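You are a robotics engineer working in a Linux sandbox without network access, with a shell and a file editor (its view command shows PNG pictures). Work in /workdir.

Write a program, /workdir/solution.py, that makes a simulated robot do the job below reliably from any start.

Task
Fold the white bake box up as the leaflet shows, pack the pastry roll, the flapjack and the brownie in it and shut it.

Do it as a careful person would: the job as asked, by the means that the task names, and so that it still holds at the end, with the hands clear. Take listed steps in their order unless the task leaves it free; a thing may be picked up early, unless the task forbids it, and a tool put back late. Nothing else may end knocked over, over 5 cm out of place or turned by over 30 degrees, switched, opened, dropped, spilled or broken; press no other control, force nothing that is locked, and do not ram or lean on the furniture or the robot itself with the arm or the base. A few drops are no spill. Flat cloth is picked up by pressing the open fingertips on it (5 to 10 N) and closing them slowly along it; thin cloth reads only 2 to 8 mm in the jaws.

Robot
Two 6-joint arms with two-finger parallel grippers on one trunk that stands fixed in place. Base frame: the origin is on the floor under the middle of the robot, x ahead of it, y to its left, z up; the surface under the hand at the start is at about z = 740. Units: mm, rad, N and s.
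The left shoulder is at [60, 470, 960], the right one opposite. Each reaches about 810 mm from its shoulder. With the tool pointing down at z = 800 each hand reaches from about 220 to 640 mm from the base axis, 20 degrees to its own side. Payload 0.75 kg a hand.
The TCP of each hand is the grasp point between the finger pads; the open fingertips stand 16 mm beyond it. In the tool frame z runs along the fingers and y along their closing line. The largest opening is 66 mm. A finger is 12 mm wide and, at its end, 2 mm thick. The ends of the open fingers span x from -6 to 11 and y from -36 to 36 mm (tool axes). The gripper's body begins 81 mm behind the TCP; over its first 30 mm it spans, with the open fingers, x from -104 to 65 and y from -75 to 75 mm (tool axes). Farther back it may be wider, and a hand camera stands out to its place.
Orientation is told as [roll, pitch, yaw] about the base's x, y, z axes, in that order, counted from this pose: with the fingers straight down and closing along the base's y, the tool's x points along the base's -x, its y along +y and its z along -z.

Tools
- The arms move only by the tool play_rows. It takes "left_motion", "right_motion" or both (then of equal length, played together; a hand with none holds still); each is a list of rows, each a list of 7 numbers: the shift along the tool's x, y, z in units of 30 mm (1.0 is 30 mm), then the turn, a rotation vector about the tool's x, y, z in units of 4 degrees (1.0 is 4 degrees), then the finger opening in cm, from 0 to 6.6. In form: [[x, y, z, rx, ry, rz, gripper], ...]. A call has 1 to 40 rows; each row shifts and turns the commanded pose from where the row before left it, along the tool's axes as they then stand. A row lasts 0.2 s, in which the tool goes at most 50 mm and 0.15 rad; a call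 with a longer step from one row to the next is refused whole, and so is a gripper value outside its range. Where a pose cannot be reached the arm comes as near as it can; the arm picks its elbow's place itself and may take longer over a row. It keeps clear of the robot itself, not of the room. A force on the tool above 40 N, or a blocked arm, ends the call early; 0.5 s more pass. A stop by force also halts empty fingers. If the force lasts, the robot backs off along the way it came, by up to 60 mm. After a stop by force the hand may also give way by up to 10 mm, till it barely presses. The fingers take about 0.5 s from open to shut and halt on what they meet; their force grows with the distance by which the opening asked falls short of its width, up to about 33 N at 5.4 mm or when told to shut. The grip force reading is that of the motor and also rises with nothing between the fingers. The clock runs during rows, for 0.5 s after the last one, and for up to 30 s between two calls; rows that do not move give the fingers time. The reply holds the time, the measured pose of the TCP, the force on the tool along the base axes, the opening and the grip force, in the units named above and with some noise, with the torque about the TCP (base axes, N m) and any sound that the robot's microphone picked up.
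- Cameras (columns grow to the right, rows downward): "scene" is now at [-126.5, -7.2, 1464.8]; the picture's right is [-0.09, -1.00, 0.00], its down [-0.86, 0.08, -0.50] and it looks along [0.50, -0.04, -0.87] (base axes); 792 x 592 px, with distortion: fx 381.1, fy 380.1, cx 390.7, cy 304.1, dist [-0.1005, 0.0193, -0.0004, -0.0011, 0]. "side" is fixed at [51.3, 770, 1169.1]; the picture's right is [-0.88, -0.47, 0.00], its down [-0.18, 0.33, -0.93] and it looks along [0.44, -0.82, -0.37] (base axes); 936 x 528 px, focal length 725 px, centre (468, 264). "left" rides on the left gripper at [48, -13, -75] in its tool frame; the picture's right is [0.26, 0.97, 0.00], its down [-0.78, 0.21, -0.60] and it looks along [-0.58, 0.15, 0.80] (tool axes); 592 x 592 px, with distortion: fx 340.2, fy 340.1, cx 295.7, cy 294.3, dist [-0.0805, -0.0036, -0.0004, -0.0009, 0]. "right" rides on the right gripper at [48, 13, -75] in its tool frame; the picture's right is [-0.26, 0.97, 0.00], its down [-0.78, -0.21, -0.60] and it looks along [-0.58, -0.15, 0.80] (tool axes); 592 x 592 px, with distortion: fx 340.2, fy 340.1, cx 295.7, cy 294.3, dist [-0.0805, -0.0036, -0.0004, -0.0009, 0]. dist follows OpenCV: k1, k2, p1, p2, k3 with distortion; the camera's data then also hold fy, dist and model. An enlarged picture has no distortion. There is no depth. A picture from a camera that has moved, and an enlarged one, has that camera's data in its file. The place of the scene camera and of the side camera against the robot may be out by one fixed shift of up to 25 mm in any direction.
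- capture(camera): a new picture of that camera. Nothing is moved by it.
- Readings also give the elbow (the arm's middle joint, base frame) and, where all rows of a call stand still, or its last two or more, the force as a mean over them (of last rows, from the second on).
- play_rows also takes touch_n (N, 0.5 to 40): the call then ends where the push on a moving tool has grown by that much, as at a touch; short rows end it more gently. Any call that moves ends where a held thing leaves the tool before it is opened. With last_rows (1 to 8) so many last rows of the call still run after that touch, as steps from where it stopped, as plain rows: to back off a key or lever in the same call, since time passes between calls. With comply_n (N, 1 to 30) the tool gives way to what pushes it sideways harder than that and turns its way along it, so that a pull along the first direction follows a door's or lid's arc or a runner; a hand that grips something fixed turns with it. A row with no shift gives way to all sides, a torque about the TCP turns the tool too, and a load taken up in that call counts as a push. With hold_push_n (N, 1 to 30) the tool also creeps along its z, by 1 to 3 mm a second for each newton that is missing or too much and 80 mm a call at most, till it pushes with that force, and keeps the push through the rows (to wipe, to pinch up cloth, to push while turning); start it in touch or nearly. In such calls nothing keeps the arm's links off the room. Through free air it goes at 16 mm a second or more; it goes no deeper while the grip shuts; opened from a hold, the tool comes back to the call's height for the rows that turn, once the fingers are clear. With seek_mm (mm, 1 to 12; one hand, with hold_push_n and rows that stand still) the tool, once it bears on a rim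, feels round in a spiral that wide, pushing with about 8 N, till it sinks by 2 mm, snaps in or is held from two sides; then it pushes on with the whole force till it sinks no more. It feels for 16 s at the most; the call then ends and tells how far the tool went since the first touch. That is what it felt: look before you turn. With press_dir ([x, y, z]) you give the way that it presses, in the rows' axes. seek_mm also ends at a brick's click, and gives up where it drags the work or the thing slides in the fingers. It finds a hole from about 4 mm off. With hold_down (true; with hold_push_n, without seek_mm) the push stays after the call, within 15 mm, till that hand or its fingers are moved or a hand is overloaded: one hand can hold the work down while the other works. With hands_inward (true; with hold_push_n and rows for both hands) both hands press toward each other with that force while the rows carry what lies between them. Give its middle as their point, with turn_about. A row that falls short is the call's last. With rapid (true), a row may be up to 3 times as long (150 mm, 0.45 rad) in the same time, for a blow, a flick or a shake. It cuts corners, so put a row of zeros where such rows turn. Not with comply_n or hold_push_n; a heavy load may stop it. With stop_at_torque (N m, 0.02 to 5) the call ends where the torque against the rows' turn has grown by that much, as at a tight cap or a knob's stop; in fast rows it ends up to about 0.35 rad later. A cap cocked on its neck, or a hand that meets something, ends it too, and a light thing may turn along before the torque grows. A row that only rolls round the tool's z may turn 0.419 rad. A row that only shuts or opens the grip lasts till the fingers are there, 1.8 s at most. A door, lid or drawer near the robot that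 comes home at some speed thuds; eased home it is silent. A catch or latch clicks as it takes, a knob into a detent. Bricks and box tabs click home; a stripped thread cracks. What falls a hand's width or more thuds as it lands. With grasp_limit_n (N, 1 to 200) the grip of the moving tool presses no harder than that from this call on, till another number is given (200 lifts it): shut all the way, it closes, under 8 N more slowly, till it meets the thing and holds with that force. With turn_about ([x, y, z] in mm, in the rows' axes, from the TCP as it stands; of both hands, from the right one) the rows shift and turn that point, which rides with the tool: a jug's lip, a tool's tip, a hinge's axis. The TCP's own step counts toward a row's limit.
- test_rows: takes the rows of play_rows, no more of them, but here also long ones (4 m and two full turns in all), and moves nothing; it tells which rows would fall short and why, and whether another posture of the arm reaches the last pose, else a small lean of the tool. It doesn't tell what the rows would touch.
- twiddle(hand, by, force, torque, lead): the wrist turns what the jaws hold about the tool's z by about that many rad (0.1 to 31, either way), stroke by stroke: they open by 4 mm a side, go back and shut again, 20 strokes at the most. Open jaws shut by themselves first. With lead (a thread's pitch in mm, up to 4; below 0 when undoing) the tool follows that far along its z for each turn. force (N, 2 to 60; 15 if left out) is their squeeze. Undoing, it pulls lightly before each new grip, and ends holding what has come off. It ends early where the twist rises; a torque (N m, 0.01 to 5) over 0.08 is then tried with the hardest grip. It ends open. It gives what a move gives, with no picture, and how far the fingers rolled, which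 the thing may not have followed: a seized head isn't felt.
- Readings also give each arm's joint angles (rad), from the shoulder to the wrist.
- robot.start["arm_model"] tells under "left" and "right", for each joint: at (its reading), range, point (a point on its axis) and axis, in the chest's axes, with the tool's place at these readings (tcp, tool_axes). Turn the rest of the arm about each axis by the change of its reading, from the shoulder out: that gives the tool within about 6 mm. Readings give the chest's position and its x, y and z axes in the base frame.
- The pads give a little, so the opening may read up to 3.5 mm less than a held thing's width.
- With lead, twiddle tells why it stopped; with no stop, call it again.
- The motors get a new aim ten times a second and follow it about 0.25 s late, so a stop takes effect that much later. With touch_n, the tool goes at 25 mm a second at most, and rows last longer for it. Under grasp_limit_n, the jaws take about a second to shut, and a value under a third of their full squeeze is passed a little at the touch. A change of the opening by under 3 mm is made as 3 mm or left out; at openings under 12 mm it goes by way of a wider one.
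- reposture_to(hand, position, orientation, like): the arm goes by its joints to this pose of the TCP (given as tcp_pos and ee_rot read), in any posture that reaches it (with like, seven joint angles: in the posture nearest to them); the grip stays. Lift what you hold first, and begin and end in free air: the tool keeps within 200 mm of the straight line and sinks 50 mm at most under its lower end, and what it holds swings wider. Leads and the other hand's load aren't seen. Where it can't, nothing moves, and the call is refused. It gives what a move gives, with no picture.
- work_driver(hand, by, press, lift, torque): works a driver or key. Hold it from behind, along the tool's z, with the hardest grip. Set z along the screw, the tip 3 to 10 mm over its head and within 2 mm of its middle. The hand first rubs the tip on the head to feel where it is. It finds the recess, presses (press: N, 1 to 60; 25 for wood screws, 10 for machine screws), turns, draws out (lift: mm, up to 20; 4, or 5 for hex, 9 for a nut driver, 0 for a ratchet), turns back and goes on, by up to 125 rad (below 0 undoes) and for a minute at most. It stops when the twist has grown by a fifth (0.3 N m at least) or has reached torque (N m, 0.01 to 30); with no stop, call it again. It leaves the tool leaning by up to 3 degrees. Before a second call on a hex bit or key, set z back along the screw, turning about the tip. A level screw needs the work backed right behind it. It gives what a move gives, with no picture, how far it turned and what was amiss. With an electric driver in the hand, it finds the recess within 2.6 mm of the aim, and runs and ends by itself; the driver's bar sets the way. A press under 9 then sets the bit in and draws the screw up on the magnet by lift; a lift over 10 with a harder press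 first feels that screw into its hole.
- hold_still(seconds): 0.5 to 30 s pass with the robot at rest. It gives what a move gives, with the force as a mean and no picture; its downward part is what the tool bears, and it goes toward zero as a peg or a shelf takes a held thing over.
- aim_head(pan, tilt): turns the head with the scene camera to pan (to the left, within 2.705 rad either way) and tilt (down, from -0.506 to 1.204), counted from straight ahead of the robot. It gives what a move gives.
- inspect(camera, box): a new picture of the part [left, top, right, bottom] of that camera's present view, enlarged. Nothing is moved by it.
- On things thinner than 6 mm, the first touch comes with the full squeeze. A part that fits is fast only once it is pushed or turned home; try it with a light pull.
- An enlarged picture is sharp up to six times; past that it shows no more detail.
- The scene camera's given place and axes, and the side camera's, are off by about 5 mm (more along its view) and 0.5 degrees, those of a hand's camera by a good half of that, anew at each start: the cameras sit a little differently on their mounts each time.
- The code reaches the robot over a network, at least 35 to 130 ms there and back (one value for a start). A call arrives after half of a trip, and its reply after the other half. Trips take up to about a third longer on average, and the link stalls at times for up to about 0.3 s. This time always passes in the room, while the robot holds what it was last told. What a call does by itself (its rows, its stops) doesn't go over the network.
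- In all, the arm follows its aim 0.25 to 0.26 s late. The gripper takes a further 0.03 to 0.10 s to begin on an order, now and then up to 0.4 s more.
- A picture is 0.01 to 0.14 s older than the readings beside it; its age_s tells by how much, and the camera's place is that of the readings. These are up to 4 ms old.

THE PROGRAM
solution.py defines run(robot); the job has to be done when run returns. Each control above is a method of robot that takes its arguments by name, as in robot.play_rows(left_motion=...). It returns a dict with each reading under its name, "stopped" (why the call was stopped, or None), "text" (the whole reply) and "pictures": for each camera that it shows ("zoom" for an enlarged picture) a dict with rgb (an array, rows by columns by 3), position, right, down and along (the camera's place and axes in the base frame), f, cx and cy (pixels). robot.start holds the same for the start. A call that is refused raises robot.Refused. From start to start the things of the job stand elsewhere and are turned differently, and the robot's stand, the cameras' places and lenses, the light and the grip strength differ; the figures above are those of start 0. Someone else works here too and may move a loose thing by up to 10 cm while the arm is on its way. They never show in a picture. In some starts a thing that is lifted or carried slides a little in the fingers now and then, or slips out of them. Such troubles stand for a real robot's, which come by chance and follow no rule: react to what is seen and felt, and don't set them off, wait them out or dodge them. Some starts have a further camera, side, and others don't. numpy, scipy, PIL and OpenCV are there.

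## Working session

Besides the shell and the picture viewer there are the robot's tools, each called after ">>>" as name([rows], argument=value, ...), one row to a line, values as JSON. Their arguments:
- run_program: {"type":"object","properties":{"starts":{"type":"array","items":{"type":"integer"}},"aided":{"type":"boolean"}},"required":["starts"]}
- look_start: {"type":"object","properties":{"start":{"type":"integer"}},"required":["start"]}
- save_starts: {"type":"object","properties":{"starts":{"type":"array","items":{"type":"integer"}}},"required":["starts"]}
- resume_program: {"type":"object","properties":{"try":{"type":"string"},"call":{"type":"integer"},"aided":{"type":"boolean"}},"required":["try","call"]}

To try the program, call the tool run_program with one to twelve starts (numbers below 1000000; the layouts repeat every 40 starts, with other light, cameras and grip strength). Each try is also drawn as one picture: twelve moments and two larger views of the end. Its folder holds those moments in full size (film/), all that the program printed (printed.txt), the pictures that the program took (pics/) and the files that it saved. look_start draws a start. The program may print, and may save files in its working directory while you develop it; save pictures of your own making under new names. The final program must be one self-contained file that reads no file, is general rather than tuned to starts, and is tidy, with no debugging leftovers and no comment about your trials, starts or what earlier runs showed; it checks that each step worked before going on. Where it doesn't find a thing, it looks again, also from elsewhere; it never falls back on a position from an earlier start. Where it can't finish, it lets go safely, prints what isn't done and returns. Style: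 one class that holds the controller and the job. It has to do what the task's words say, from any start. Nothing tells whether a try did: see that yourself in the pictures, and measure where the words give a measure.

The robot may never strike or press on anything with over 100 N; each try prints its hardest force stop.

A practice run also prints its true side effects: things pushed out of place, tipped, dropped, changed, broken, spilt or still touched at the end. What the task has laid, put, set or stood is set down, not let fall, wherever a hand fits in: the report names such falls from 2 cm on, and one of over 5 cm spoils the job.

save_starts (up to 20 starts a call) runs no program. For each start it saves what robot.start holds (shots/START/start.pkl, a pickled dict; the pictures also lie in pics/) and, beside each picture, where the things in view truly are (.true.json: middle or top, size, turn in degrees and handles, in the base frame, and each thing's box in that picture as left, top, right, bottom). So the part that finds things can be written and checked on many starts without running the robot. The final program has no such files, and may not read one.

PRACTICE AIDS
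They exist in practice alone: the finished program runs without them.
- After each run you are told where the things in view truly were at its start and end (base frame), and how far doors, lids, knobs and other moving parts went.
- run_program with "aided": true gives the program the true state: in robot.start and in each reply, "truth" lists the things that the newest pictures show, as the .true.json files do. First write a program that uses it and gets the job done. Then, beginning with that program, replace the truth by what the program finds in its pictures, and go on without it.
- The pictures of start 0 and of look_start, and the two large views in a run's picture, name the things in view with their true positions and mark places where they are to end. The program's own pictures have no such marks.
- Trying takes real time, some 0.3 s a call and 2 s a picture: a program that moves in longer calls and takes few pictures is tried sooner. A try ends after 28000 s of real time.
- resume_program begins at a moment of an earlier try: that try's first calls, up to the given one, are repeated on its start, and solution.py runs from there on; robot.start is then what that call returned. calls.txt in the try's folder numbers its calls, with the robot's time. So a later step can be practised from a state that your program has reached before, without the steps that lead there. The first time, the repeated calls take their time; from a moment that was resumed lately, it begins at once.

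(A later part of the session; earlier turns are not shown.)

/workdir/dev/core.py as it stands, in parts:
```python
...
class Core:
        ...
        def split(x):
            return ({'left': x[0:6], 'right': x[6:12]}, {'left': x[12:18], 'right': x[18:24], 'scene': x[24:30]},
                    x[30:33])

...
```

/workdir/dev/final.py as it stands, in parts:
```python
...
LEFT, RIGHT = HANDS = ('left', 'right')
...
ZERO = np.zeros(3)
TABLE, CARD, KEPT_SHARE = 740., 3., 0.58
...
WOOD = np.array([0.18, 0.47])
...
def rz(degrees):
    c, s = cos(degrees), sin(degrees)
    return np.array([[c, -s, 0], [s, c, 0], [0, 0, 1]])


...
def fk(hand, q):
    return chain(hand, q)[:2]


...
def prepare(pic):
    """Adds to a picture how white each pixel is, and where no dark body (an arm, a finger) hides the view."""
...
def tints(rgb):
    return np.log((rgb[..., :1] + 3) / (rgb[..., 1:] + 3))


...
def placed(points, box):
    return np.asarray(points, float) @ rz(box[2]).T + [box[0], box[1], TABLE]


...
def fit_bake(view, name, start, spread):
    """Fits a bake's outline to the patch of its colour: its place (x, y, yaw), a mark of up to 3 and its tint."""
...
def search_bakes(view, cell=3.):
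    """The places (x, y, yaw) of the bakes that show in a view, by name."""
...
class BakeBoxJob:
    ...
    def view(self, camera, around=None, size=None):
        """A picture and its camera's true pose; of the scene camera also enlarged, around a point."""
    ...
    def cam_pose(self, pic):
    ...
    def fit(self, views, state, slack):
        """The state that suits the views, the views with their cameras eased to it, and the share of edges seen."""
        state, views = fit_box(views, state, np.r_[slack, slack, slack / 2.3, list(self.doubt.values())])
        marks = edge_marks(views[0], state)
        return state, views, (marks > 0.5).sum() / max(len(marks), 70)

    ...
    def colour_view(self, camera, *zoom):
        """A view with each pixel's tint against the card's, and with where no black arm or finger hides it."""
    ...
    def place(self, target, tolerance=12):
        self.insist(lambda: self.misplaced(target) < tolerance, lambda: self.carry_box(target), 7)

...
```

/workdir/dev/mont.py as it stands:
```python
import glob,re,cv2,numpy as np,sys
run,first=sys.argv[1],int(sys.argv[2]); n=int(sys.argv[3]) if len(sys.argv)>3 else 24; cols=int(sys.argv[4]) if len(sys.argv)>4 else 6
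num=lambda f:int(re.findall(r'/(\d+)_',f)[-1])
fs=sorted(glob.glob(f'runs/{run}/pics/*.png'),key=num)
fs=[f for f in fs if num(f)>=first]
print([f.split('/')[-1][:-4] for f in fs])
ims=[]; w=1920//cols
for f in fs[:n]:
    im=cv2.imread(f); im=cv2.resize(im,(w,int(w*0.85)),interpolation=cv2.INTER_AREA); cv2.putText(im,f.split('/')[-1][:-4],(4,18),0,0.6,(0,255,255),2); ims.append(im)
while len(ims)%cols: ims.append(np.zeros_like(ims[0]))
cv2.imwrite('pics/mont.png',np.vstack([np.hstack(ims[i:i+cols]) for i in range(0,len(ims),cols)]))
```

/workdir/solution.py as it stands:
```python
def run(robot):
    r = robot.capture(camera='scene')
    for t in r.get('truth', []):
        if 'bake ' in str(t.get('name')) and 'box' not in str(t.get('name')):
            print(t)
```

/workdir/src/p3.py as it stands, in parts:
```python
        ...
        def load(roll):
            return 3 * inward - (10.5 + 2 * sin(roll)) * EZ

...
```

>>> resume_program(try="093_start142", call=804, aided=true)

```text
start 142: the program ran to its end; ended at 1822 s after 1 calls; force stops 0; side effects: flapjack was let fall 4 cm into its place; picture: runs/094_start142/film.png
truly, at the start (base frame, mm): white bake box middle [452.0, -207.0, 741.0], turned -177.0 degrees; pastry roll middle [402.0, 203.0, 758.0], turned 13.0 degrees; white bake box inside top [452.0, -209.0, 743.0], turned -177.0 degrees; flapjack middle [414.0, 129.0, 755.0], turned 4.0 degrees; brownie middle [426.0, 52.0, 756.0], turned 17.0 degrees; white bake box right front ear middle [330.0, -113.0, 741.0], turned to -0.0 degrees (shut 90.0, open 0.0); white bake box right side middle [335.0, -213.0, 741.0], turned to 0.0 degrees (shut 90.0, open 0.0); white bake box front wall middle [446.0, -107.0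, 741.0], turned to -0.0 degrees (shut 90.0, open 0.0); white bake box wall top middle [445.0, -78.0, 741.0], turned to -0.0 degrees (shut 90.0, open 0.0); white bake box inner wall middle [443.0, -50.0, 741.0], turned to -0.0 degrees (shut 90.0, open 0.0); white bake box right back ear middle [340.0, -312.0, 741.0], turned to 0.0 degrees (shut 90.0, open 0.0); white bake box back wall middle [457.0, -306.0, 741.0], turned to -0.0 degrees (shut 90.0, open 0.0); baking sheet middle [414.0, 129.0, 744.0], turned 9.0 degrees; white bake box left front ear middle [563.0, -101.0, 741.0], turned to -0.0 degrees (shut 90.0, open 0.0); white bake box left side middle [569.0, -201.0, 741.0], turned to 0.0 degrees (shut 90.0, open 0.0); white bake box right lid wing middle [356.0, -410.0, 741.0], turned to 0.0 degrees (shut 90.0, open 0.0)
truly, at the end (base frame, mm): white bake box middle [364.0, -139.0, 741.0], turned -161.0 degrees; pastry roll middle [326.0, -153.0, 757.0], turned -71.0 degrees; white bake box inside top [364.0, -140.0, 743.0], turned -161.0 degrees; flapjack middle [424.0, 45.0, 779.0], turned -7.0 degrees; brownie middle [426.0, 52.0, 756.0], turned 17.0 degrees; white bake box lid flap middle [440.0, -359.0, 865.0], turned to 57.0 degrees (shut 90.0, open 0.0); white bake box right lid wing middle [337.0, -325.0, 824.0], turned to 90.9 degrees (shut 90.0, open 0.0); white bake box lid middle [421.0, -304.0, 806.0], turned to -0.0 degrees (shut 90.0, open 0.0); orange t-shirt middle [584.0, 454.0, 775.0], its own corners (two of the hem, then the upper outer ends) [[644.0, 478.0, 741.0], [593.0, 431.0, 741.0], [478.0, 465.0, 741.0], [560.0, 493.0, 741.0]], the middle of its top edge [568.0, 475.0, 817.0], 17% lying open; white bake box left lid wing middle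 [501.0, -268.0, 824.0], turned to 90.5 degrees (shut 90.0, open 0.0); white bake box right back ear middle [327.0, -227.0, 767.0], turned to 89.4 degrees (shut 90.0, open 0.0); white bake box back wall middle [395.0, -229.0, 755.0], turned to 32.7 degrees (shut 90.0, open 0.0); white bake box right side middle [277.0, -169.0, 767.0], turned to 89.2 degrees (shut 90.0, open 0.0); baking sheet middle [414.0, 129.0, 744.0], turned 9.0 degrees; white bake box left back ear middle [447.0, -185.0, 767.0], turned to 89.8 degrees (shut 90.0, open 0.0); lens cloth middle [537.0, -876.0, 756.0], its own corners [[509.0, -802.0, 741.0], [517.0, -883.0, 741.0], [601.0, -992.0, 741.0], [479.0, -902.0, 741.0]], 24% lying open
truly, parts that move: white bake box right front ear turns from 90 (shut) to 0 (open) degrees: -0 at the start, -8.5 to 141.4 on the way, 89.6 at the end; white bake box right side turns from 90 (shut) to 0 (open) degrees: 0 at the start, 0 to 140.3 on the way, 89.2 at the end; white bake box front wall turns from 90 (shut) to 0 (open) degrees: -0 at the start, -1.4 to 94.7 on the way, 89.4 at the end; white bake box wall top turns from 90 (shut) to 0 (open) degrees: -0 at the start, -0.5 to 96.9 on the way, 89.9 at the end; white bake box inner wall turns from 90 (shut) to 0 (open) degrees: -0 at the start, -0 to 108.7 on the way, 89.3 at the end; white bake box right back ear turns from 90 (shut) to 0 (open) degrees: 0 at the start, -8.7 to 152.3 on the way, 89.4 at the end; white bake box back wall turns from 90 (shut) to 0 (open) degrees: -0 at the start, -0.8 to 72.4 on the way, 32.7 at the end; white bake box left front ear turns from 90 (shut) to 0 (open) degrees: -0 at the start, -6.7 to 140.9 on the way, 89.6 at the end
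```

```bash
cd /workdir; cp dev/final_093.py solution.py; grep -H "left the tool\|slipped" runs/08[4-9]*/printed.txt runs/09*/printed.txt | cut -c1-150; cat runs/093_start139/printed.txt | tail -12; cat dev/wrap.py | head -150
```

```text
runs/084_start65/printed.txt:[785] trying again, as stopped in row 7 (left hand): the held thing left the tool; the commanded pose is now the measured
runs/084_start65/printed.txt:[811] trying again, as stopped in row 4 (left hand): the held thing left the tool; the commanded pose is now the measured
runs/085_start77/printed.txt:[845] trying again, as stopped in row 19 (left hand): the held thing left the tool; the commanded pose is now the measure
runs/089_start105/printed.txt:trying again, as stopped in row 4 (left hand): the held thing left the tool; the commanded pose is now the measured one
runs/089_start105/printed.txt:trying again, as it has slipped out of the fingers
runs/089_start105/printed.txt:trying again, as stopped in row 4 (left hand): the held thing left the tool; the commanded pose is now the measured one
runs/089_start105/printed.txt:trying again, as stopped in row 4 (left hand): the held thing left the tool; the commanded pose is now the measured one
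runs/089_start105/printed.txt:trying again, as stopped in row 4 (left hand): the held thing left the tool; the commanded pose is now the measured one
runs/090_start105/printed.txt:[851] trying again, as stopped in row 4 (left hand): the held thing left the tool; the commanded pose is now the measure
runs/090_start105/printed.txt:[877] trying again, as stopped in row 4 (left hand): the held thing left the tool; the commanded pose is now the measure
runs/090_start105/printed.txt:[903] trying again, as stopped in row 4 (left hand): the held thing left the tool; the commanded pose is now the measure
runs/090_start105/printed.txt:[926] trying again, as stopped in row 4 (left hand): the held thing left the tool; the commanded pose is now the measure
runs/090_start105/printed.txt:[952] trying again, as stopped in row 4 (left hand): the held thing left the tool; the commanded pose is now the measure
runs/090_start105/printed.txt:[976] trying again, as stopped in row 4 (left hand): the held thing left the tool; the commanded pose is now the measure
runs/092_start134/printed.txt:trying again, as stopped in row 4 (left hand): the held thing left the tool; the commanded pose is now the measured one
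runs/093_start139/printed.txt:trying again, as stopped in row 12 (left hand): the held thing left the tool; the commanded pose is now the measured one
runs/093_start139/printed.txt:trying again, as it has slipped out of the fingers
runs/093_start139/printed.txt:trying again, as it has slipped out of the fingers
runs/093_start139/printed.txt:trying again, as it has slipped out of the fingers
runs/093_start142/printed.txt:trying again, as stopped in row 18 (left hand): the held thing left the tool; the commanded pose is now the measured one
done: fold the right wing
done: fold the left wing
done: fold the flap
done: raise the back wall
done: pack the pastry roll
trying again, as stopped in row 12 (left hand): the held thing left the tool; the commanded pose is now the measured one
trying again, as it has slipped out of the fingers
trying again, as it has slipped out of the fingers
trying again, as it has slipped out of the fingers
done: pack the flapjack
done: pack the brownie
done: shut the lid
"""Development wrapper: logs estimates against the truth, saves marks to resume from."""
import sys, pickle, time, traceback, os
sys.path.insert(0,'/workdir/dev')
from final import *
import final
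np.set_printoptions(precision=0,suppress=True,linewidth=200)
TRUE={'front':'front wall','top':'wall top','inner':'inner wall','back':'back wall','lid':'lid','flap':'lid flap','left wing':'left lid wing','right wing':'right lid wing'}
ABBR={n:''.join(w[0] for w in n.split()).upper() if ' ' in n else n[:2] for n in HINGES}
def fmt(v): return ','.join(f'{x:.0f}' for x in v)
class Lab(BakeBoxJob):
    first=0; until=99; cheat=0
    def __init__(self,robot):
        super().__init__(robot); self.calls=0; self.known={}; self.shown={}; self.step=0; self.file=open('log.txt','w'); self.looks=[]; self.depth=[]; self.pending=[]
    def note(self,s): print(f'[{self.calls}] {s}',file=self.file,flush=True)
    def call(self,name,**a):
        self.calls+=1
        try: r=super().call(name,**a)
        except self.robot.Refused as e: self.note(f'REFUSED {name} {str(e)[:200]}'); raise
        if 'truth' in r: self.known={t['name']:t for t in r['truth']}
        for l in r.get('text','').split('\n'):
            if re.search('heard|short|reach',l): self.note('  <> '+l[:200])
        h='left' if 'left_motion' in a or a.get('hand')=='left' else 'right'
        if name in('play_rows','reposture_to'):
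            with open('trace.txt','a') as f: print(self.calls,name[:4],h[0],len(a.get(h+'_motion',())),'q',np.round(self.read_joints(h),3).tolist(),'sent-q',np.round((self.sent[h]-self.read_joints(h))*1000).astype(int).tolist(),'F',fmt(self.last[h+'_contact_force']),'T',self.last[h+'_wrist_torque'],file=f)
        if r.get('stopped'): self.note('  STOP '+str(r['stopped'])[:200])
        return r
    def tang(self,n):
        t=self.known.get('white bake box '+TRUE.get(n,n)); return np.nan if t is None else t['now']
    def true_box(self):
        T={t['name']:t for t in self.last.get('truth',[])}
        if 'white bake box' not in T: return None
        b=T['white bake box']; A=[(0,0)]; B=[b['centre'][:2]]
        for k,v in {'right side':(-91.5,0),'left side':(91.5,0),'front wall':(0,74),'back wall':(0,-74)}.items():
            if 'white bake box '+k in T: A.append(v); B.append(T['white bake box '+k]['pivot'][:2])
        A=np.array(A,float);B=np.array(B,float); a=A-A.mean(0); bb=B-B.mean(0)
        yaw=np.degrees(np.arctan2((a[:,0]*bb[:,1]-a[:,1]*bb[:,0]).sum(),(a*bb).sum())) if len(A)>1 else b['yaw']-180
        return np.array([*(B.mean(0)-rz(yaw)[:2,:2]@A.mean(0)),yaw+wrap(b['yaw']-yaw,180)/2])
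    def say(self,tag,*hands,every=False):
        s=tag+':'; b=self.true_box()
        if b is not None:
            d=self.box-b; s+=f" box {fmt(b)} err {d[0]:.0f},{d[1]:.0f},{wrap(d[2]):.1f}"+(f" TILT{self.known['white bake box']['tilt']}" if self.known['white bake box']['tilt'] else '')
        else: s+=f' est {fmt(self.box)}'
        for n in HINGES:
            t,e,k=self.tang(n),self.angle[n],(n if hands else n+'*')
            if np.isnan(t):
                if not hands and abs(e-self.shown.get(k,0))>1.5: s+=f' {ABBR[n]}({e:.0f})'; self.shown[k]=e
            elif abs(t-self.shown.get(k,0))>1.5 or (not hands and abs(t-e)>4) or (every and abs(t)>1):
                s+=f" {ABBR[n]}{t:.0f}"+(f"({e:.0f})" if not hands and abs(t-e)>1.5 else ''); self.shown[n]=self.shown[k]=t
        for h in hands:
            s+=f" | {h[0]} {fmt(self.local(self.aim(h)))} lag {fmt(self.lag(h)@rz(self.box[2]))} w{self.opening(h):.0f} g{self.last[h+'_finger_force']:.0f}"
        self.note(s)
    def play(self,hand,steps,**o):
        try: super().play(hand,steps,**o)
        finally:
            f=sys._getframe(1); names=[]
            while f and len(names)<4: names.append(f.f_code.co_name); f=f.f_back
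            if 'settle' not in names: self.say('    ~'+'<'.join([n for n in names if n not in('move','inner','play','logged','act','<lambda>','insist','lock_front')][:2]),hand)
    fine=()
    def move(self,hand,*points,**o):
        if len(points)>2 and sys._getframe(1).f_code.co_name in self.fine:
            for p in points: super().move(hand,p,**o)
        else: super().move(hand,*points,**o)
    def view(self,camera,*a):
        v=super().view(camera,*a)
        self.pending.append(({k:x for k,x in v[0].items() if k not in('white','clear','smooth','rgb')},v[1],cv2.imencode('.png',v[0]['rgb'])[1])); self.pending=self.pending[-3:]
        return v
    def fit(self,views,state,slack):
        r=super().fit(views,state,slack); self.shares=getattr(self,'shares',[])+[r[2]]; return r
    def look(self,*hinges,hand=None):
        self.pending=[]; self.shares=[]; before=self.state(); doubt=dict(self.doubt)
        ok=super().look(*hinges,hand=hand)
        self.say(f"  look{'' if ok else ' FAILED'} {' '.join(ABBR[h] for h in hinges)} {(hand or '')[:1]} {'/'.join(f'{s:.2f}'[1:] if s<.995 else '1' for s in self.shares)}")
        b=self.true_box()
        pickle.dump(dict(views=self.pending,before=before,doubt=doubt,hinges=hinges,hand=hand,after=self.state(),ok=ok,true=np.r_[self.box if b is None else b,[self.tang(n) for n in HINGES]]),open(f'look{self.calls}.pkl','wb'))
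        if self.cheat and b is not None:
            wrong=[n for n in HINGES if abs(self.tang(n)-self.angle[n])>self.cheat]
            for n in wrong: self.expect(n,self.tang(n),2.)
            e=self.box-b-getattr(self,'gauge',np.array([-8,2.5,-0.2])); e[2]=wrap(e[2])
            if not ok or np.abs(e*[1,1,2]).max()>self.cheat: self.box=self.box-e; wrong.append('base')
            if wrong: self.note('  CHEAT '+' '.join(ABBR.get(n,n) for n in wrong))
            return True
        return ok
    def colour_view(self,camera,*zoom):
        v=super().colour_view(camera,*zoom)
        pickle.dump(dict(view=self.pending[-1],tints=self.tints[camera],truth={n:self.known.get(n) for n in BAKES},state=self.state(),bakes=self.bakes),open(f'colour{self.calls}.pkl','wb'))
        return v
    def find_bakes(self,wanted):
        try: super().find_bakes(wanted)
        finally:
            s='  bakes'
            for n,p in self.bakes.items():
                s+=f' {n[:2]} {fmt(self.local(placed(ZERO,p))[:2])},{wrap(p[2]-self.box[2]-90,180):.0f}'; t=self.known.get(n)
                if t: s+=f" (err {fmt(p[:2]-t['centre'][:2])},{wrap(p[2]-t['yaw'],90 if n=='brownie' else 180):.0f}"+(f" tilt {t['tilt']}" if t['tilt']>3 else '')+')'
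            self.note(s); b=self.true_box()
            if b is not None:
                T={t['name']:t for t in self.last.get('truth',[])}
                self.note('  truly '+' '.join(f"{n[:2]} {fmt((np.array(T[n]['centre'][:2])-b[:2])@rz(b[2])[:2,:2])},{wrap(T[n]['yaw']-b[2]-90,180):.0f}" for n in BAKES if n in T))
    def adjust(self,matches,fingers):
        super().adjust(matches,fingers)
        self.note('  calib '+' '.join(f"{m['pic']['camera'][0]}{len(m['points'])}" for m in matches)+' fingers '+str([len(f['points']) for f in fingers.values()]))
        for h in fingers: self.note(f"   {h} off {np.round(np.degrees(self.offset[h]),1).tolist()} cam {np.round(self.cam_error[h][:3],1).tolist()}")
        if self.true_box() is not None: self.gauge=self.box-self.true_box(); self.gauge[2]=wrap(self.gauge[2])
        self.say(f"   scene {fmt(self.cam_error['scene'][:3])}")
    def mark(self):
        d={k:v for k,v in self.__dict__.items() if k not in('robot','file','troubles','pending','first','until','cheat','fine')}
        d['last']={k:v for k,v in self.last.items() if k!='pictures'}
        d['scene']=self.scene and {k:v for k,v in self.scene.items() if k not in('white','clear','smooth','tints','unhidden')}
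        if d['scene']: d['scene']['rgb']=np.zeros(self.scene['rgb'].shape[:2]+(0,),np.uint8)
        pickle.dump(d,open(f'mark{self.calls}.pkl','wb'))
    def restore(self,run,call):
        import glob
        self.__dict__.update(pickle.load(open(glob.glob(f'/workdir/runs/{run}*/mark{call}.pkl')[0],'rb'))); self.first=self.step
        if self.__dict__.pop('fresh',0):
            self.last=self.robot.start
            for h in HANDS: self.resync(h)
    def insist(self,done,act,tries=4,measure=None):
        def logged():
            self.mark(); self.note(f'* try ({getattr(act,"__qualname__","").replace("BakeBoxJob.","").split(".")[0]})')
            try: act()
            except self.troubles as e: self.note(f'TROUBLE {e}'); raise
        return super().insist(done,logged,tries,measure)
    def steps(self):
        def logged(k,name,f):
            def g():
                self.step=k; self.mark(); self.note(f"=== {k} {name} t={self.last['time']:.0f}"); f(); self.say('= end',every=True); self.step=k+1; self.mark()
            return name,g
        return [logged(k,*s) for k,s in enumerate(super().steps()) if self.first<=k<=self.until]
def go(robot,resume=None,until=99,cls=Lab,cheat=0,fine=()):
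    j=cls(robot)
    if isinstance(resume,list):
        import glob
        def miss(r):
            m=pickle.load(open(glob.glob(f'/workdir/runs/{r[0]}*/mark{r[1]}.pkl')[0],'rb'))['last']
            return abs(m['time']-robot.start['time'])+np.abs(np.array(m['right_tcp_pos'])-robot.start['right_tcp_pos']).sum()
        resume=min(resume,key=miss)
    if resume: j.restore(*resume)
    j.until=until; j.cheat=cheat; j.fine=fine
    final.print=lambda s:None if s.startswith('done') else print(f'[{j.calls}]',s)
    try: j.work()
    except Exception: traceback.print_exc(file=sys.stdout)
    print('ended at step',j.step,'call',j.calls,'time',j.last['time'])
```

```bash
cd /workdir; python dev/mont.py 093_start139 830 24 6; sed -n 760,900p runs/093_start139/calls.txt | awk '{printf "%s %s %s | ", $1,$2,substr($4,1,4)} END {print ""}'
```

```text
['831_zoom', '832_zoom', '833_zoom', '841_left', '857_zoom', '858_zoom', '865_left', '885_zoom', '886_zoom', '893_left', '913_zoom', '914_zoom', '922_left', '940_zoom', '941_zoom', '947_left', '967_zoom', '968_zoom', '969_zoom', '970_zoom', '985_left', '1005_zoom', '1006_zoom', '1053_zoom', '1054_zoom', '1057_zoom', '1058_right', '1072_zoom']
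760 1728.9 play | 761 1730.3 play | 762 1731.5 play | 763 1732.5 play | 764 1733.5 play | 765 1735.5 play | 766 1736.7 play | 767 1739.1 play | 768 1740.1 play | 769 1747.8 play | 770 1755.4 play | 771 1761.0 play | 772 1761.9 repo | 773 1762.0 insp | 774 1762.3 insp | 775 1762.8 insp | 776 1770.9 play | 777 1774.7 play | 778 1775.7 play | 779 1776.8 play | 780 1777.8 play | 781 1778.8 play | 782 1778.9 capt | 783 1781.2 play | 784 1783.8 play | 785 1785.2 play | 786 1786.4 play | 787 1790.2 play | 788 1791.0 repo | 789 1791.9 repo | 790 1792.7 repo | 791 1793.7 play | 792 1794.6 repo | 793 1795.6 play | 794 1796.8 play | 795 1804.4 play | 796 1810.0 play | 797 1810.9 repo | 798 1811.0 insp | 799 1811.3 insp | 800 1819.4 play | 801 1825.3 play | 802 1826.4 play | 803 1827.5 play | 804 1828.5 play | 805 1829.5 play | 806 1829.6 capt | 807 1831.8 play | 808 1837.7 play | 809 1840.0 play | 810 1841.2 play | 811 1848.8 play | 812 1852.5 play | 813 1853.9 play | 814 1854.9 play | 815 1855.9 play | 816 1856.8 repo | 817 1857.8 play | 818 1858.7 repo | 819 1859.7 play | 820 1861.3 play | 821 1869.0 play | 822 1876.6 play | 823 1882.2 play | 824 1883.1 repo | 825 1883.2 insp | 826 1883.5 insp | 827 1891.5 play | 828 1897.7 play | 829 1898.7 play | 830 1899.7 play | 831 1900.7 play | 832 1901.7 play | 833 1901.8 capt | 834 1904.2 play | 835 1910.0 play | 836 1912.8 play | 837 1914.0 play | 838 1921.6 play | 839 1925.2 play | 840 1926.6 play | 841 1927.7 play | 842 1928.7 play | 843 1929.7 play | 844 1930.5 repo | 845 1931.6 play | 846 1932.4 repo | 847 1933.4 play | 848 1935.0 play | 849 1942.7 play | 850 1950.3 play | 851 1955.7 play | 852 1956.6 repo | 853 1956.7 insp | 854 1957.0 insp | 855 1965.0 play | 856 1970.8 play | 857 1971.9 play | 858 1972.9 play | 859 1973.9 play | 860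 1974.9 play | 861 1975.0 capt | 862 1977.3 play | 863 1983.1 play | 864 1986.0 play | 865 1987.3 play | 866 1994.9 play | 867 1998.7 play | 868 2000.2 play | 869 2001.2 play | 870 2002.0 repo | 871 2003.1 play | 872 2003.9 repo | 873 2004.9 play | 874 2006.6 play | 875 2014.2 play | 876 2021.8 play | 877 2027.5 play | 878 2028.3 repo | 879 2028.4 insp | 880 2028.7 insp | 881 2036.8 play | 882 2042.5 play | 883 2043.5 play | 884 2044.5 play | 885 2045.5 play | 886 2045.7 capt | 887 2047.9 play | 888 2054.2 play | 889 2055.7 play | 890 2056.9 play | 891 2064.5 play | 892 2068.5 play | 893 2070.0 play | 894 2071.0 play | 895 2072.0 play | 896 2073.0 play | 897 2075.0 play | 898 2076.3 play | 899 2078.5 play | 900 2079.5 play | 
```

View /workdir/pics/mont.png

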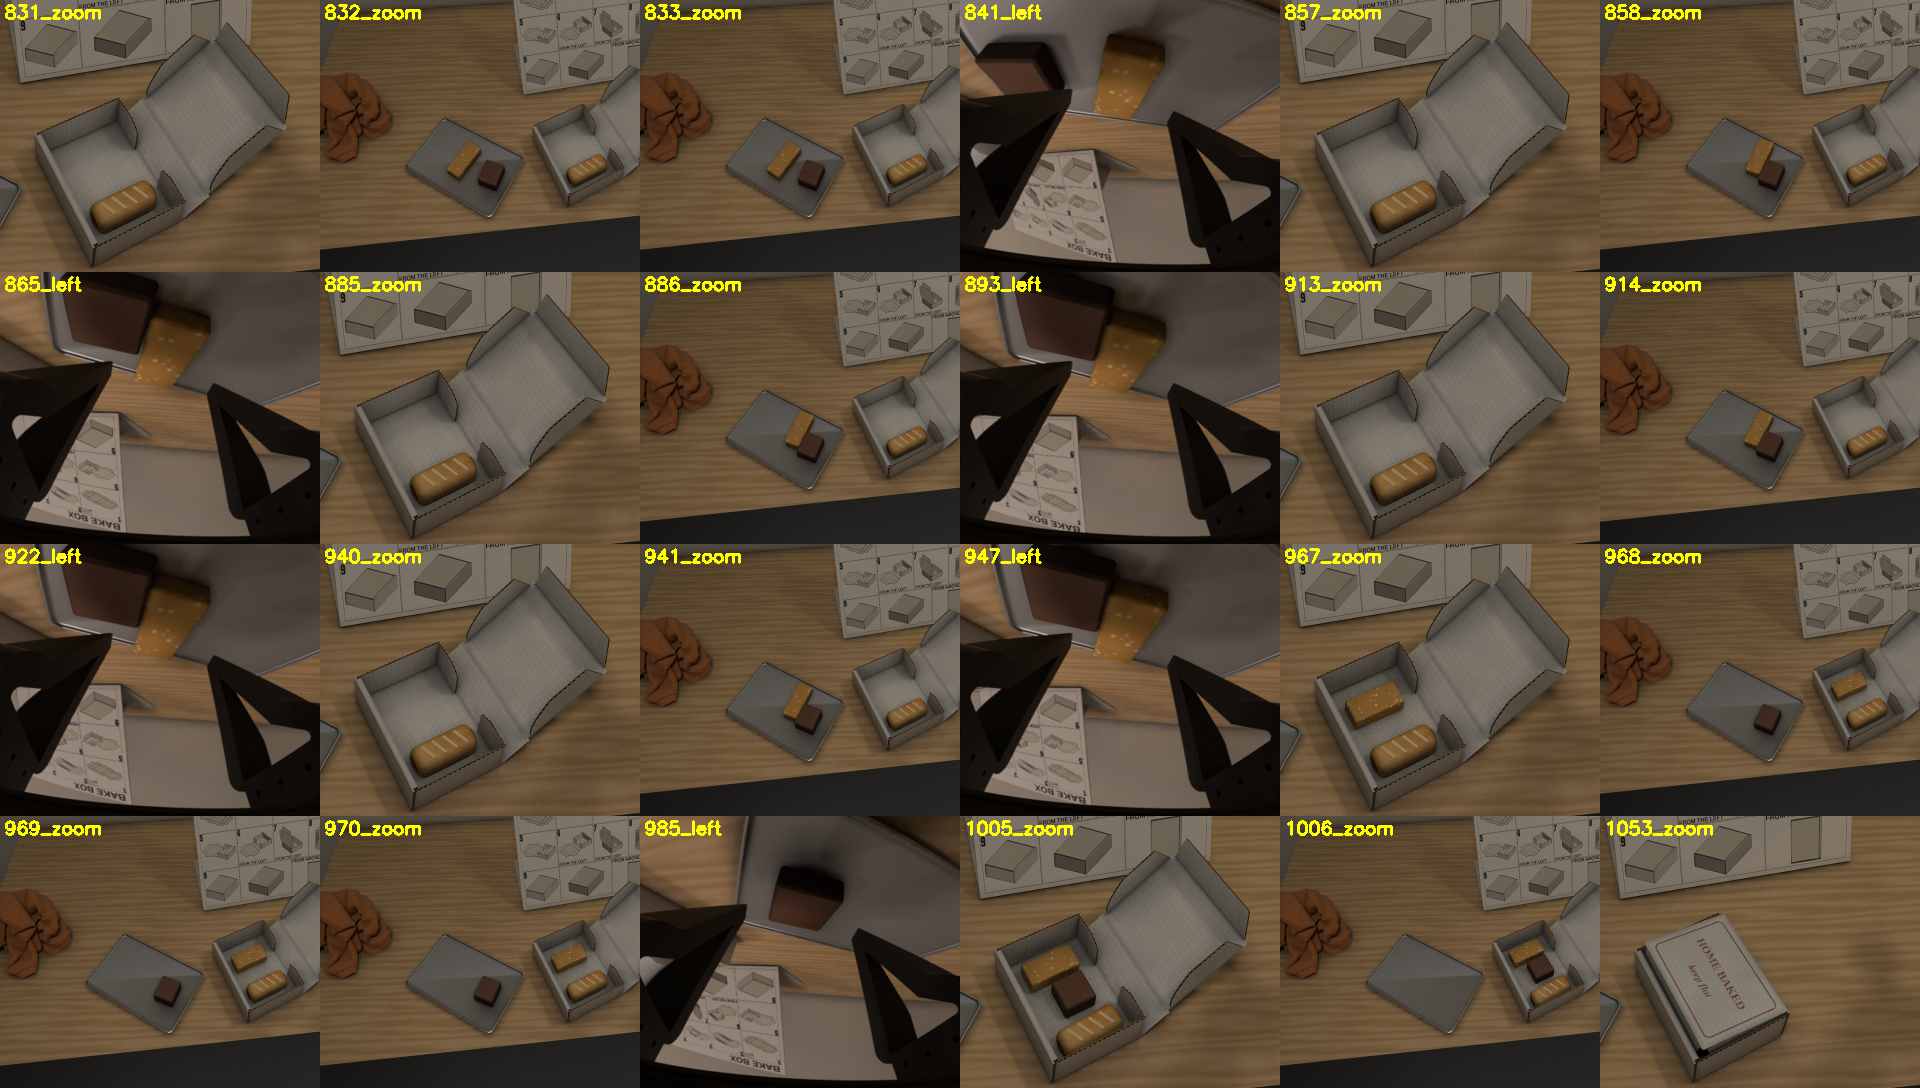

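```bash
cd /workdir; grep -h "~put" runs/091_start*/log.txt | head -24 | cut -c1-130; python - <<'E'
import glob,re,numpy as np,pickle
L=[]
for f in glob.glob('runs/09[01]_start*/log.txt')+glob.glob('runs/08[45]_start*/log.txt'):
    ls=open(f).read().split('\n')
    for i,l in enumerate(ls[:-1]):
        if '~put' in l and '~squeeze<put' in ls[i+1]:
            m=re.search(r'l (-?\d+),(-?\d+),(-?\d+) lag (-?\d+),(-?\d+),(-?\d+)',l); L.append([int(x) for x in m.groups()])
L=np.array(L); print(len(L)); print('z',np.unique(L[:,2],return_counts=True)); print('lag z',np.unique(L[:,5],return_counts=True)); print('lag xy',np.percentile(np.hypot(L[:,3],L[:,4]),[50,90,100]))
d=pickle.load(open(sorted(glob.glob('runs/091_start*/colour*.pkl'))[0],'rb')); print(d['truth'])
E
ls runs | grep "^09[01]" | tr '\n' ' '; cat dev/dry.py | head -40; cat dev/sub.py
```

```text
[796]     ~put: box 370,-131,20 err -11,-2,-1.0 | l 120,299,55 lag -2,0,-2 w63 g0
[801]     ~put: box 370,-131,20 err -11,-2,-1.0 | l 140,287,13 lag 0,4,-1 w63 g0
[824]     ~put: box 370,-131,20 err -11,-2,-0.9 | l 75,243,55 lag -1,1,2 w60 g0
[829]     ~put: box 370,-131,20 err -11,-2,-0.9 | l 94,227,13 lag 1,2,-0 w60 g0
[862]     ~put: box 370,-131,20 err -11,-2,-0.9 | l 58,183,55 lag 2,-1,-0 w66 g0
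[866]     ~put: box 370,-131,20 err -11,-2,-0.9 | l 47,160,13 lag 1,-3,2 w66 g0
[735]     ~put: box 357,-136,19 err 3,-2,-0.1 | l 195,286,55 lag 1,2,-1 w62 g0
[740]     ~put: box 357,-136,19 err 3,-2,-0.1 | l 216,266,13 lag -0,1,-1 w62 g0
[763]     ~put: box 357,-136,19 err 3,-2,-0.1 | l 140,239,55 lag -2,2,-2 w60 g0
[768]     ~put: box 357,-136,19 err 3,-2,-0.1 | l 155,220,13 lag 1,1,-0 w60 g0
[801]     ~put: box 357,-136,19 err 3,-2,-0.0 | l 111,185,55 lag 1,1,-1 w66 g0
[805]     ~put: box 357,-136,19 err 3,-2,-0.0 | l 96,166,13 lag 2,-0,1 w66 g0
[795]     ~put: box 365,-136,19 err -5,1,0.1 | l 336,237,55 lag -1,0,2 w63 g0
[799]     ~put: box 365,-136,19 err -5,1,0.1 | l 331,211,13 lag -0,-1,-0 w63 g0
[821]     ~put: box 365,-136,19 err -5,1,0.1 | l 274,261,55 lag 1,1,1 w60 g0
[824]     ~put: box 365,-136,19 err -5,1,0.1 | l 262,237,13 lag 1,-1,2 w60 g0
[856]     ~put: box 365,-136,19 err -5,1,0.1 | l 167,270,55 lag 3,-3,2 w66 g0
[861]     ~put: box 365,-136,19 err -5,1,0.1 | l 192,265,13 lag -0,2,-0 w66 g0
[792]     ~put: box 362,-134,20 err -1,-3,-0.3 | l 342,368,55 lag -0,1,-1 w62 g0
[797]     ~put: box 362,-134,20 err -1,-3,-0.4 | l 361,349,13 lag -1,1,-1 w62 g0
[820]     ~put: box 362,-134,20 err -0,-3,-0.3 | l 286,322,55 lag 1,-1,2 w60 g0
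[825]     ~put: box 362,-134,20 err -0,-3,-0.3 | l 301,304,13 lag 1,-0,2 w60 g0
[859]     ~put: box 362,-134,20 err -0,-3,-0.3 | l 222,267,55 lag 0,2,-1 w66 g0
[864]     ~put: box 362,-134,20 err -0,-3,-0.3 | l 243,251,13 lag -0,0,-0 w66 g0
167
z (array([13, 15, 17, 18]), array([154,   9,   1,   3]))
lag z (array([-3, -2, -1,  0,  1,  2,  3,  4,  5,  6,  7,  8]), array([ 3, 11, 22, 57, 28, 27,  5,  6,  2,  2,  2,  2]))
lag xy [1.41421356 3.16227766 5.        ]
{'pastry roll': {'name': 'pastry roll', 'centre': [395.0, 188.0, 758.0], 'size': [100.0, 40.0, 28.0], 'yaw': -10.0, 'tilt': 0, 'foot_top_z': [744.0, 772.0]}, 'flapjack': {'name': 'flapjack', 'centre': [377.0, 115.0, 755.0], 'size': [85.0, 38.0, 22.0], 'yaw': -19.0, 'tilt': 0, 'foot_top_z': [744.0, 766.0]}, 'brownie': {'name': 'brownie', 'centre': [358.0, 39.0, 756.0], 'size': [52.0, 48.0, 24.0], 'yaw': -6.0, 'tilt': 0, 'foot_top_z': [744.0, 768.0]}}
090_start103 090_start105 090_start108 090_start109 090_start80 090_start81 090_start82 090_start83 090_start84 090_start85 090_start86 090_start87 091_start112 091_start113 091_start114 091_start115 091_start116 091_start117 091_start118 091_start119 091_start120 091_start121 091_start122 091_start145 """Runs every step without a robot, to catch slips of the pen and poses out of reach."""
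import sys,traceback; sys.path.insert(0,'/workdir/dev')
from final import *
import final
class Dry(BakeBoxJob):
    def __init__(s,box):
        s.offset={h:np.zeros(6) for h in HANDS}
        q={h:s.solve(h,REST[h],DOWN) for h in HANDS}; s.q=q
        class R: start={'right_finger_force':5,'left_finger_force':5,'time':0,'right_contact_force':[0,0,0]}; Refused=KeyError
        super().__init__(R); s.box=np.array(box,float); s.troubles=(RuntimeError,); s.n=0; s.inbox=set()
        s.bakes={'pastry roll':np.array([545.,222,-106]),'flapjack':np.array([474.,248,-115]),'brownie':np.array([401.,275,-102])}
    def read_joints(s,h): return s.goal[h] if hasattr(s,'goal') else s.q[h]
    def call(s,name,**a): s.n+=1; return dict(stopped=None,text='')
    def opening(s,h): return 38 if s.carrying or sys._getframe(1).f_code.co_name=='put' else max(s.grip[h],3)
    def look(s,*a,**k): return True
    def choose(s,g): s.angle.update(g[0])
    def find_blank(s): pass
    def calibrate(s,*h): pass
    def colour_view(s,*a): return None
    def find_bakes(s,n): pass
    def put(s,n): super().put(n); s.bakes[n]=np.array([*s.world(BAKES[n][5])[:2],s.box[2]-90])
    def bear_down(s,*a): r=super().bear_down(*a); s.clicked=True; return r
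    def press_lid(s): super().press_lid()
final.fit_bake=lambda v,n,p,s:(p,2,0)
final.print=lambda t: None if t.startswith('done') else print(t)
for box in ((388,-37,4),(444,-196,-156)):
    j=Dry(box); j.work(); print('dry',box,j.n,'calls')
def sub(f,a,b):
    f='/workdir/src/'+f+'.py'; s=open(f).read(); assert s.count(a)==1,(f,a,s.count(a)); open(f,'w').write(s.replace(a,b))
```

```bash
cd /workdir; cp -r src src_093; python - <<'E'
import sys; sys.path.insert(0,'dev'); from sub import sub
sub('p1',"""EX, EY, EZ = np.eye(3)
""","""FINGER = np.array([(x, y, -d) for d in (0, 15, 30, 45) for x in (-5, 5 + d / 5) for y in (0, 2.7 + 0.4 * d)])
EX, EY, EZ = np.eye(3)
""")
sub('p1',"""def match_outline(pic, cam, state):""",'''def outside(points, place, length, width):
    """How far points lie outside a rectangle at this place, seen from above; below 0 within it."""
    return (np.abs((points - placed(ZERO, place)) @ rz(place[2]))[:, :2] - (length / 2, width / 2)).max(1)


def match_outline(pic, cam, state):''')
sub('p2',"""            self.bakes = search_bakes(self.colour_view('scene', *zoom))
            if wanted in self.bakes:
                return
        raise RuntimeError(f'the {wanted} is not to be seen')
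""",'''            found = search_bakes(self.colour_view('scene', *zoom))
            self.bakes.update(found)
            if wanted in found:
                return
        raise RuntimeError(f'the {wanted} is not to be seen')

    def sight_bake(self, name):
        """Mark, place and height of a bake, as on another after a fall, from the scene's and the left hand's view."""
        pic, (eye, axes) = self.colour_view(LEFT)
        known, fits = self.bakes[name], []
        ray = self.cam_pose(self.scene)[0] - placed(17 * EZ, known)
        for height in (0, 9, 17, 25):
            start = known + ray * (1, 1, 0) * height / ray[2]
            seen, mark, _ = fit_bake((pic, (eye - height * EZ, axes)), name, start, 3)
            fits.append((mark - 0.25 * (height > 0), start + np.clip(seen - start, -9, 9) * (0.5, 0.5, 0), height))
        return max(fits, key=lambda fit: fit[0])
''')
E
python - <<'E'
import sys,glob,pickle,cv2,numpy as np,time
sys.path.insert(0,'/workdir/dev')
from final import *
from multiprocessing import Pool
def load(f):
    d=pickle.load(open(f,'rb')); pic,cam,png=d['view']; pic=dict(pic); pic['rgb']=cv2.imdecode(png,1); prepare(pic)
    card,wood=d['tints']; rgb=cv2.GaussianBlur(pic['smooth'],(0,0),1)
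    pic['tints']=((tints(rgb)-card)*WOOD.sum()/(wood-card).sum()).astype(np.float32)
    black=(rgb[...,0]<0.28*np.percentile(rgb[...,0],95))&(pic['tints'][...,0]<0.2)
    pic['unhidden']=1-(black&(pic['clear']<0.5)).astype(np.float32)
    return d,pic,cam
def one(f):
    d=pickle.load(open(f,'rb'))
    if d['view'][0]['camera']!='left': return
    d,pic,(eye,axes)=load(f)
    spot=eye+axes[:,2]*(TABLE+15-eye[2])/axes[2,2]
    tip=fk(LEFT,pic['q'])[0]
    name=min(d['bakes'],key=lambda n:np.hypot(*(d['bakes'][n][:2]-tip[:2]-[0,0])))
    known=d['bakes'][name]; ray=np.array([-114,-9,1477.])-placed(17*EZ,known); out=[]
    for h in (0,9,17,25):
        start=known+ray*(1,1,0)*h/ray[2]
        out.append(fit_bake((pic,(eye-h*EZ,axes)),name,start,3)[1])
    return f,name,np.round(out,2)
fs=sorted(glob.glob('/workdir/runs/09[01]_*/colour*.pkl')+glob.glob('/workdir/runs/08[45]_*/colour*.pkl'))
with Pool(4) as p: R=[r for r in p.map(one,fs) if r]
M=np.array([r[2] for r in R]); print(len(M),np.round(np.percentile(M,[0,10,50,90],axis=0),2))
g=M[:,1:].max(1)-M[:,0]; print(np.round(np.sort(g)[-15:],2))
for r,x in zip(R,g):
    if x>-0.05: print(r)
E
```

```text
123 [[-1.07 -1.12 -0.92 -0.81]
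 [ 1.55  1.06  0.79  0.11]
 [ 2.05  1.54  1.19  0.8 ]
 [ 2.51  1.95  1.6   1.18]]
[-0.22 -0.19 -0.19 -0.14 -0.12 -0.12 -0.11 -0.08 -0.05 -0.02  0.06  0.22
  0.26  0.29  0.65]
('/workdir/runs/085_start77/colour862.pkl', 'flapjack', array([-1.06, -0.82, -0.85, -0.77]))
('/workdir/runs/090_start105/colour1011.pkl', 'flapjack', array([1.18, 1.4 , 1.37, 1.01]))
('/workdir/runs/090_start109/colour781.pkl', 'brownie', array([-1.07, -1.12, -0.92, -0.81]))
('/workdir/runs/090_start82/colour1005.pkl', 'pastry roll', array([1.38, 1.44, 1.16, 0.8 ]))
('/workdir/runs/091_start117/colour830.pkl', 'flapjack', array([0.76, 1.41, 1.3 , 0.88]))
('/workdir/runs/091_start122/colour929.pkl', 'pastry roll', array([1.51, 1.49, 1.21, 0.49]))
```

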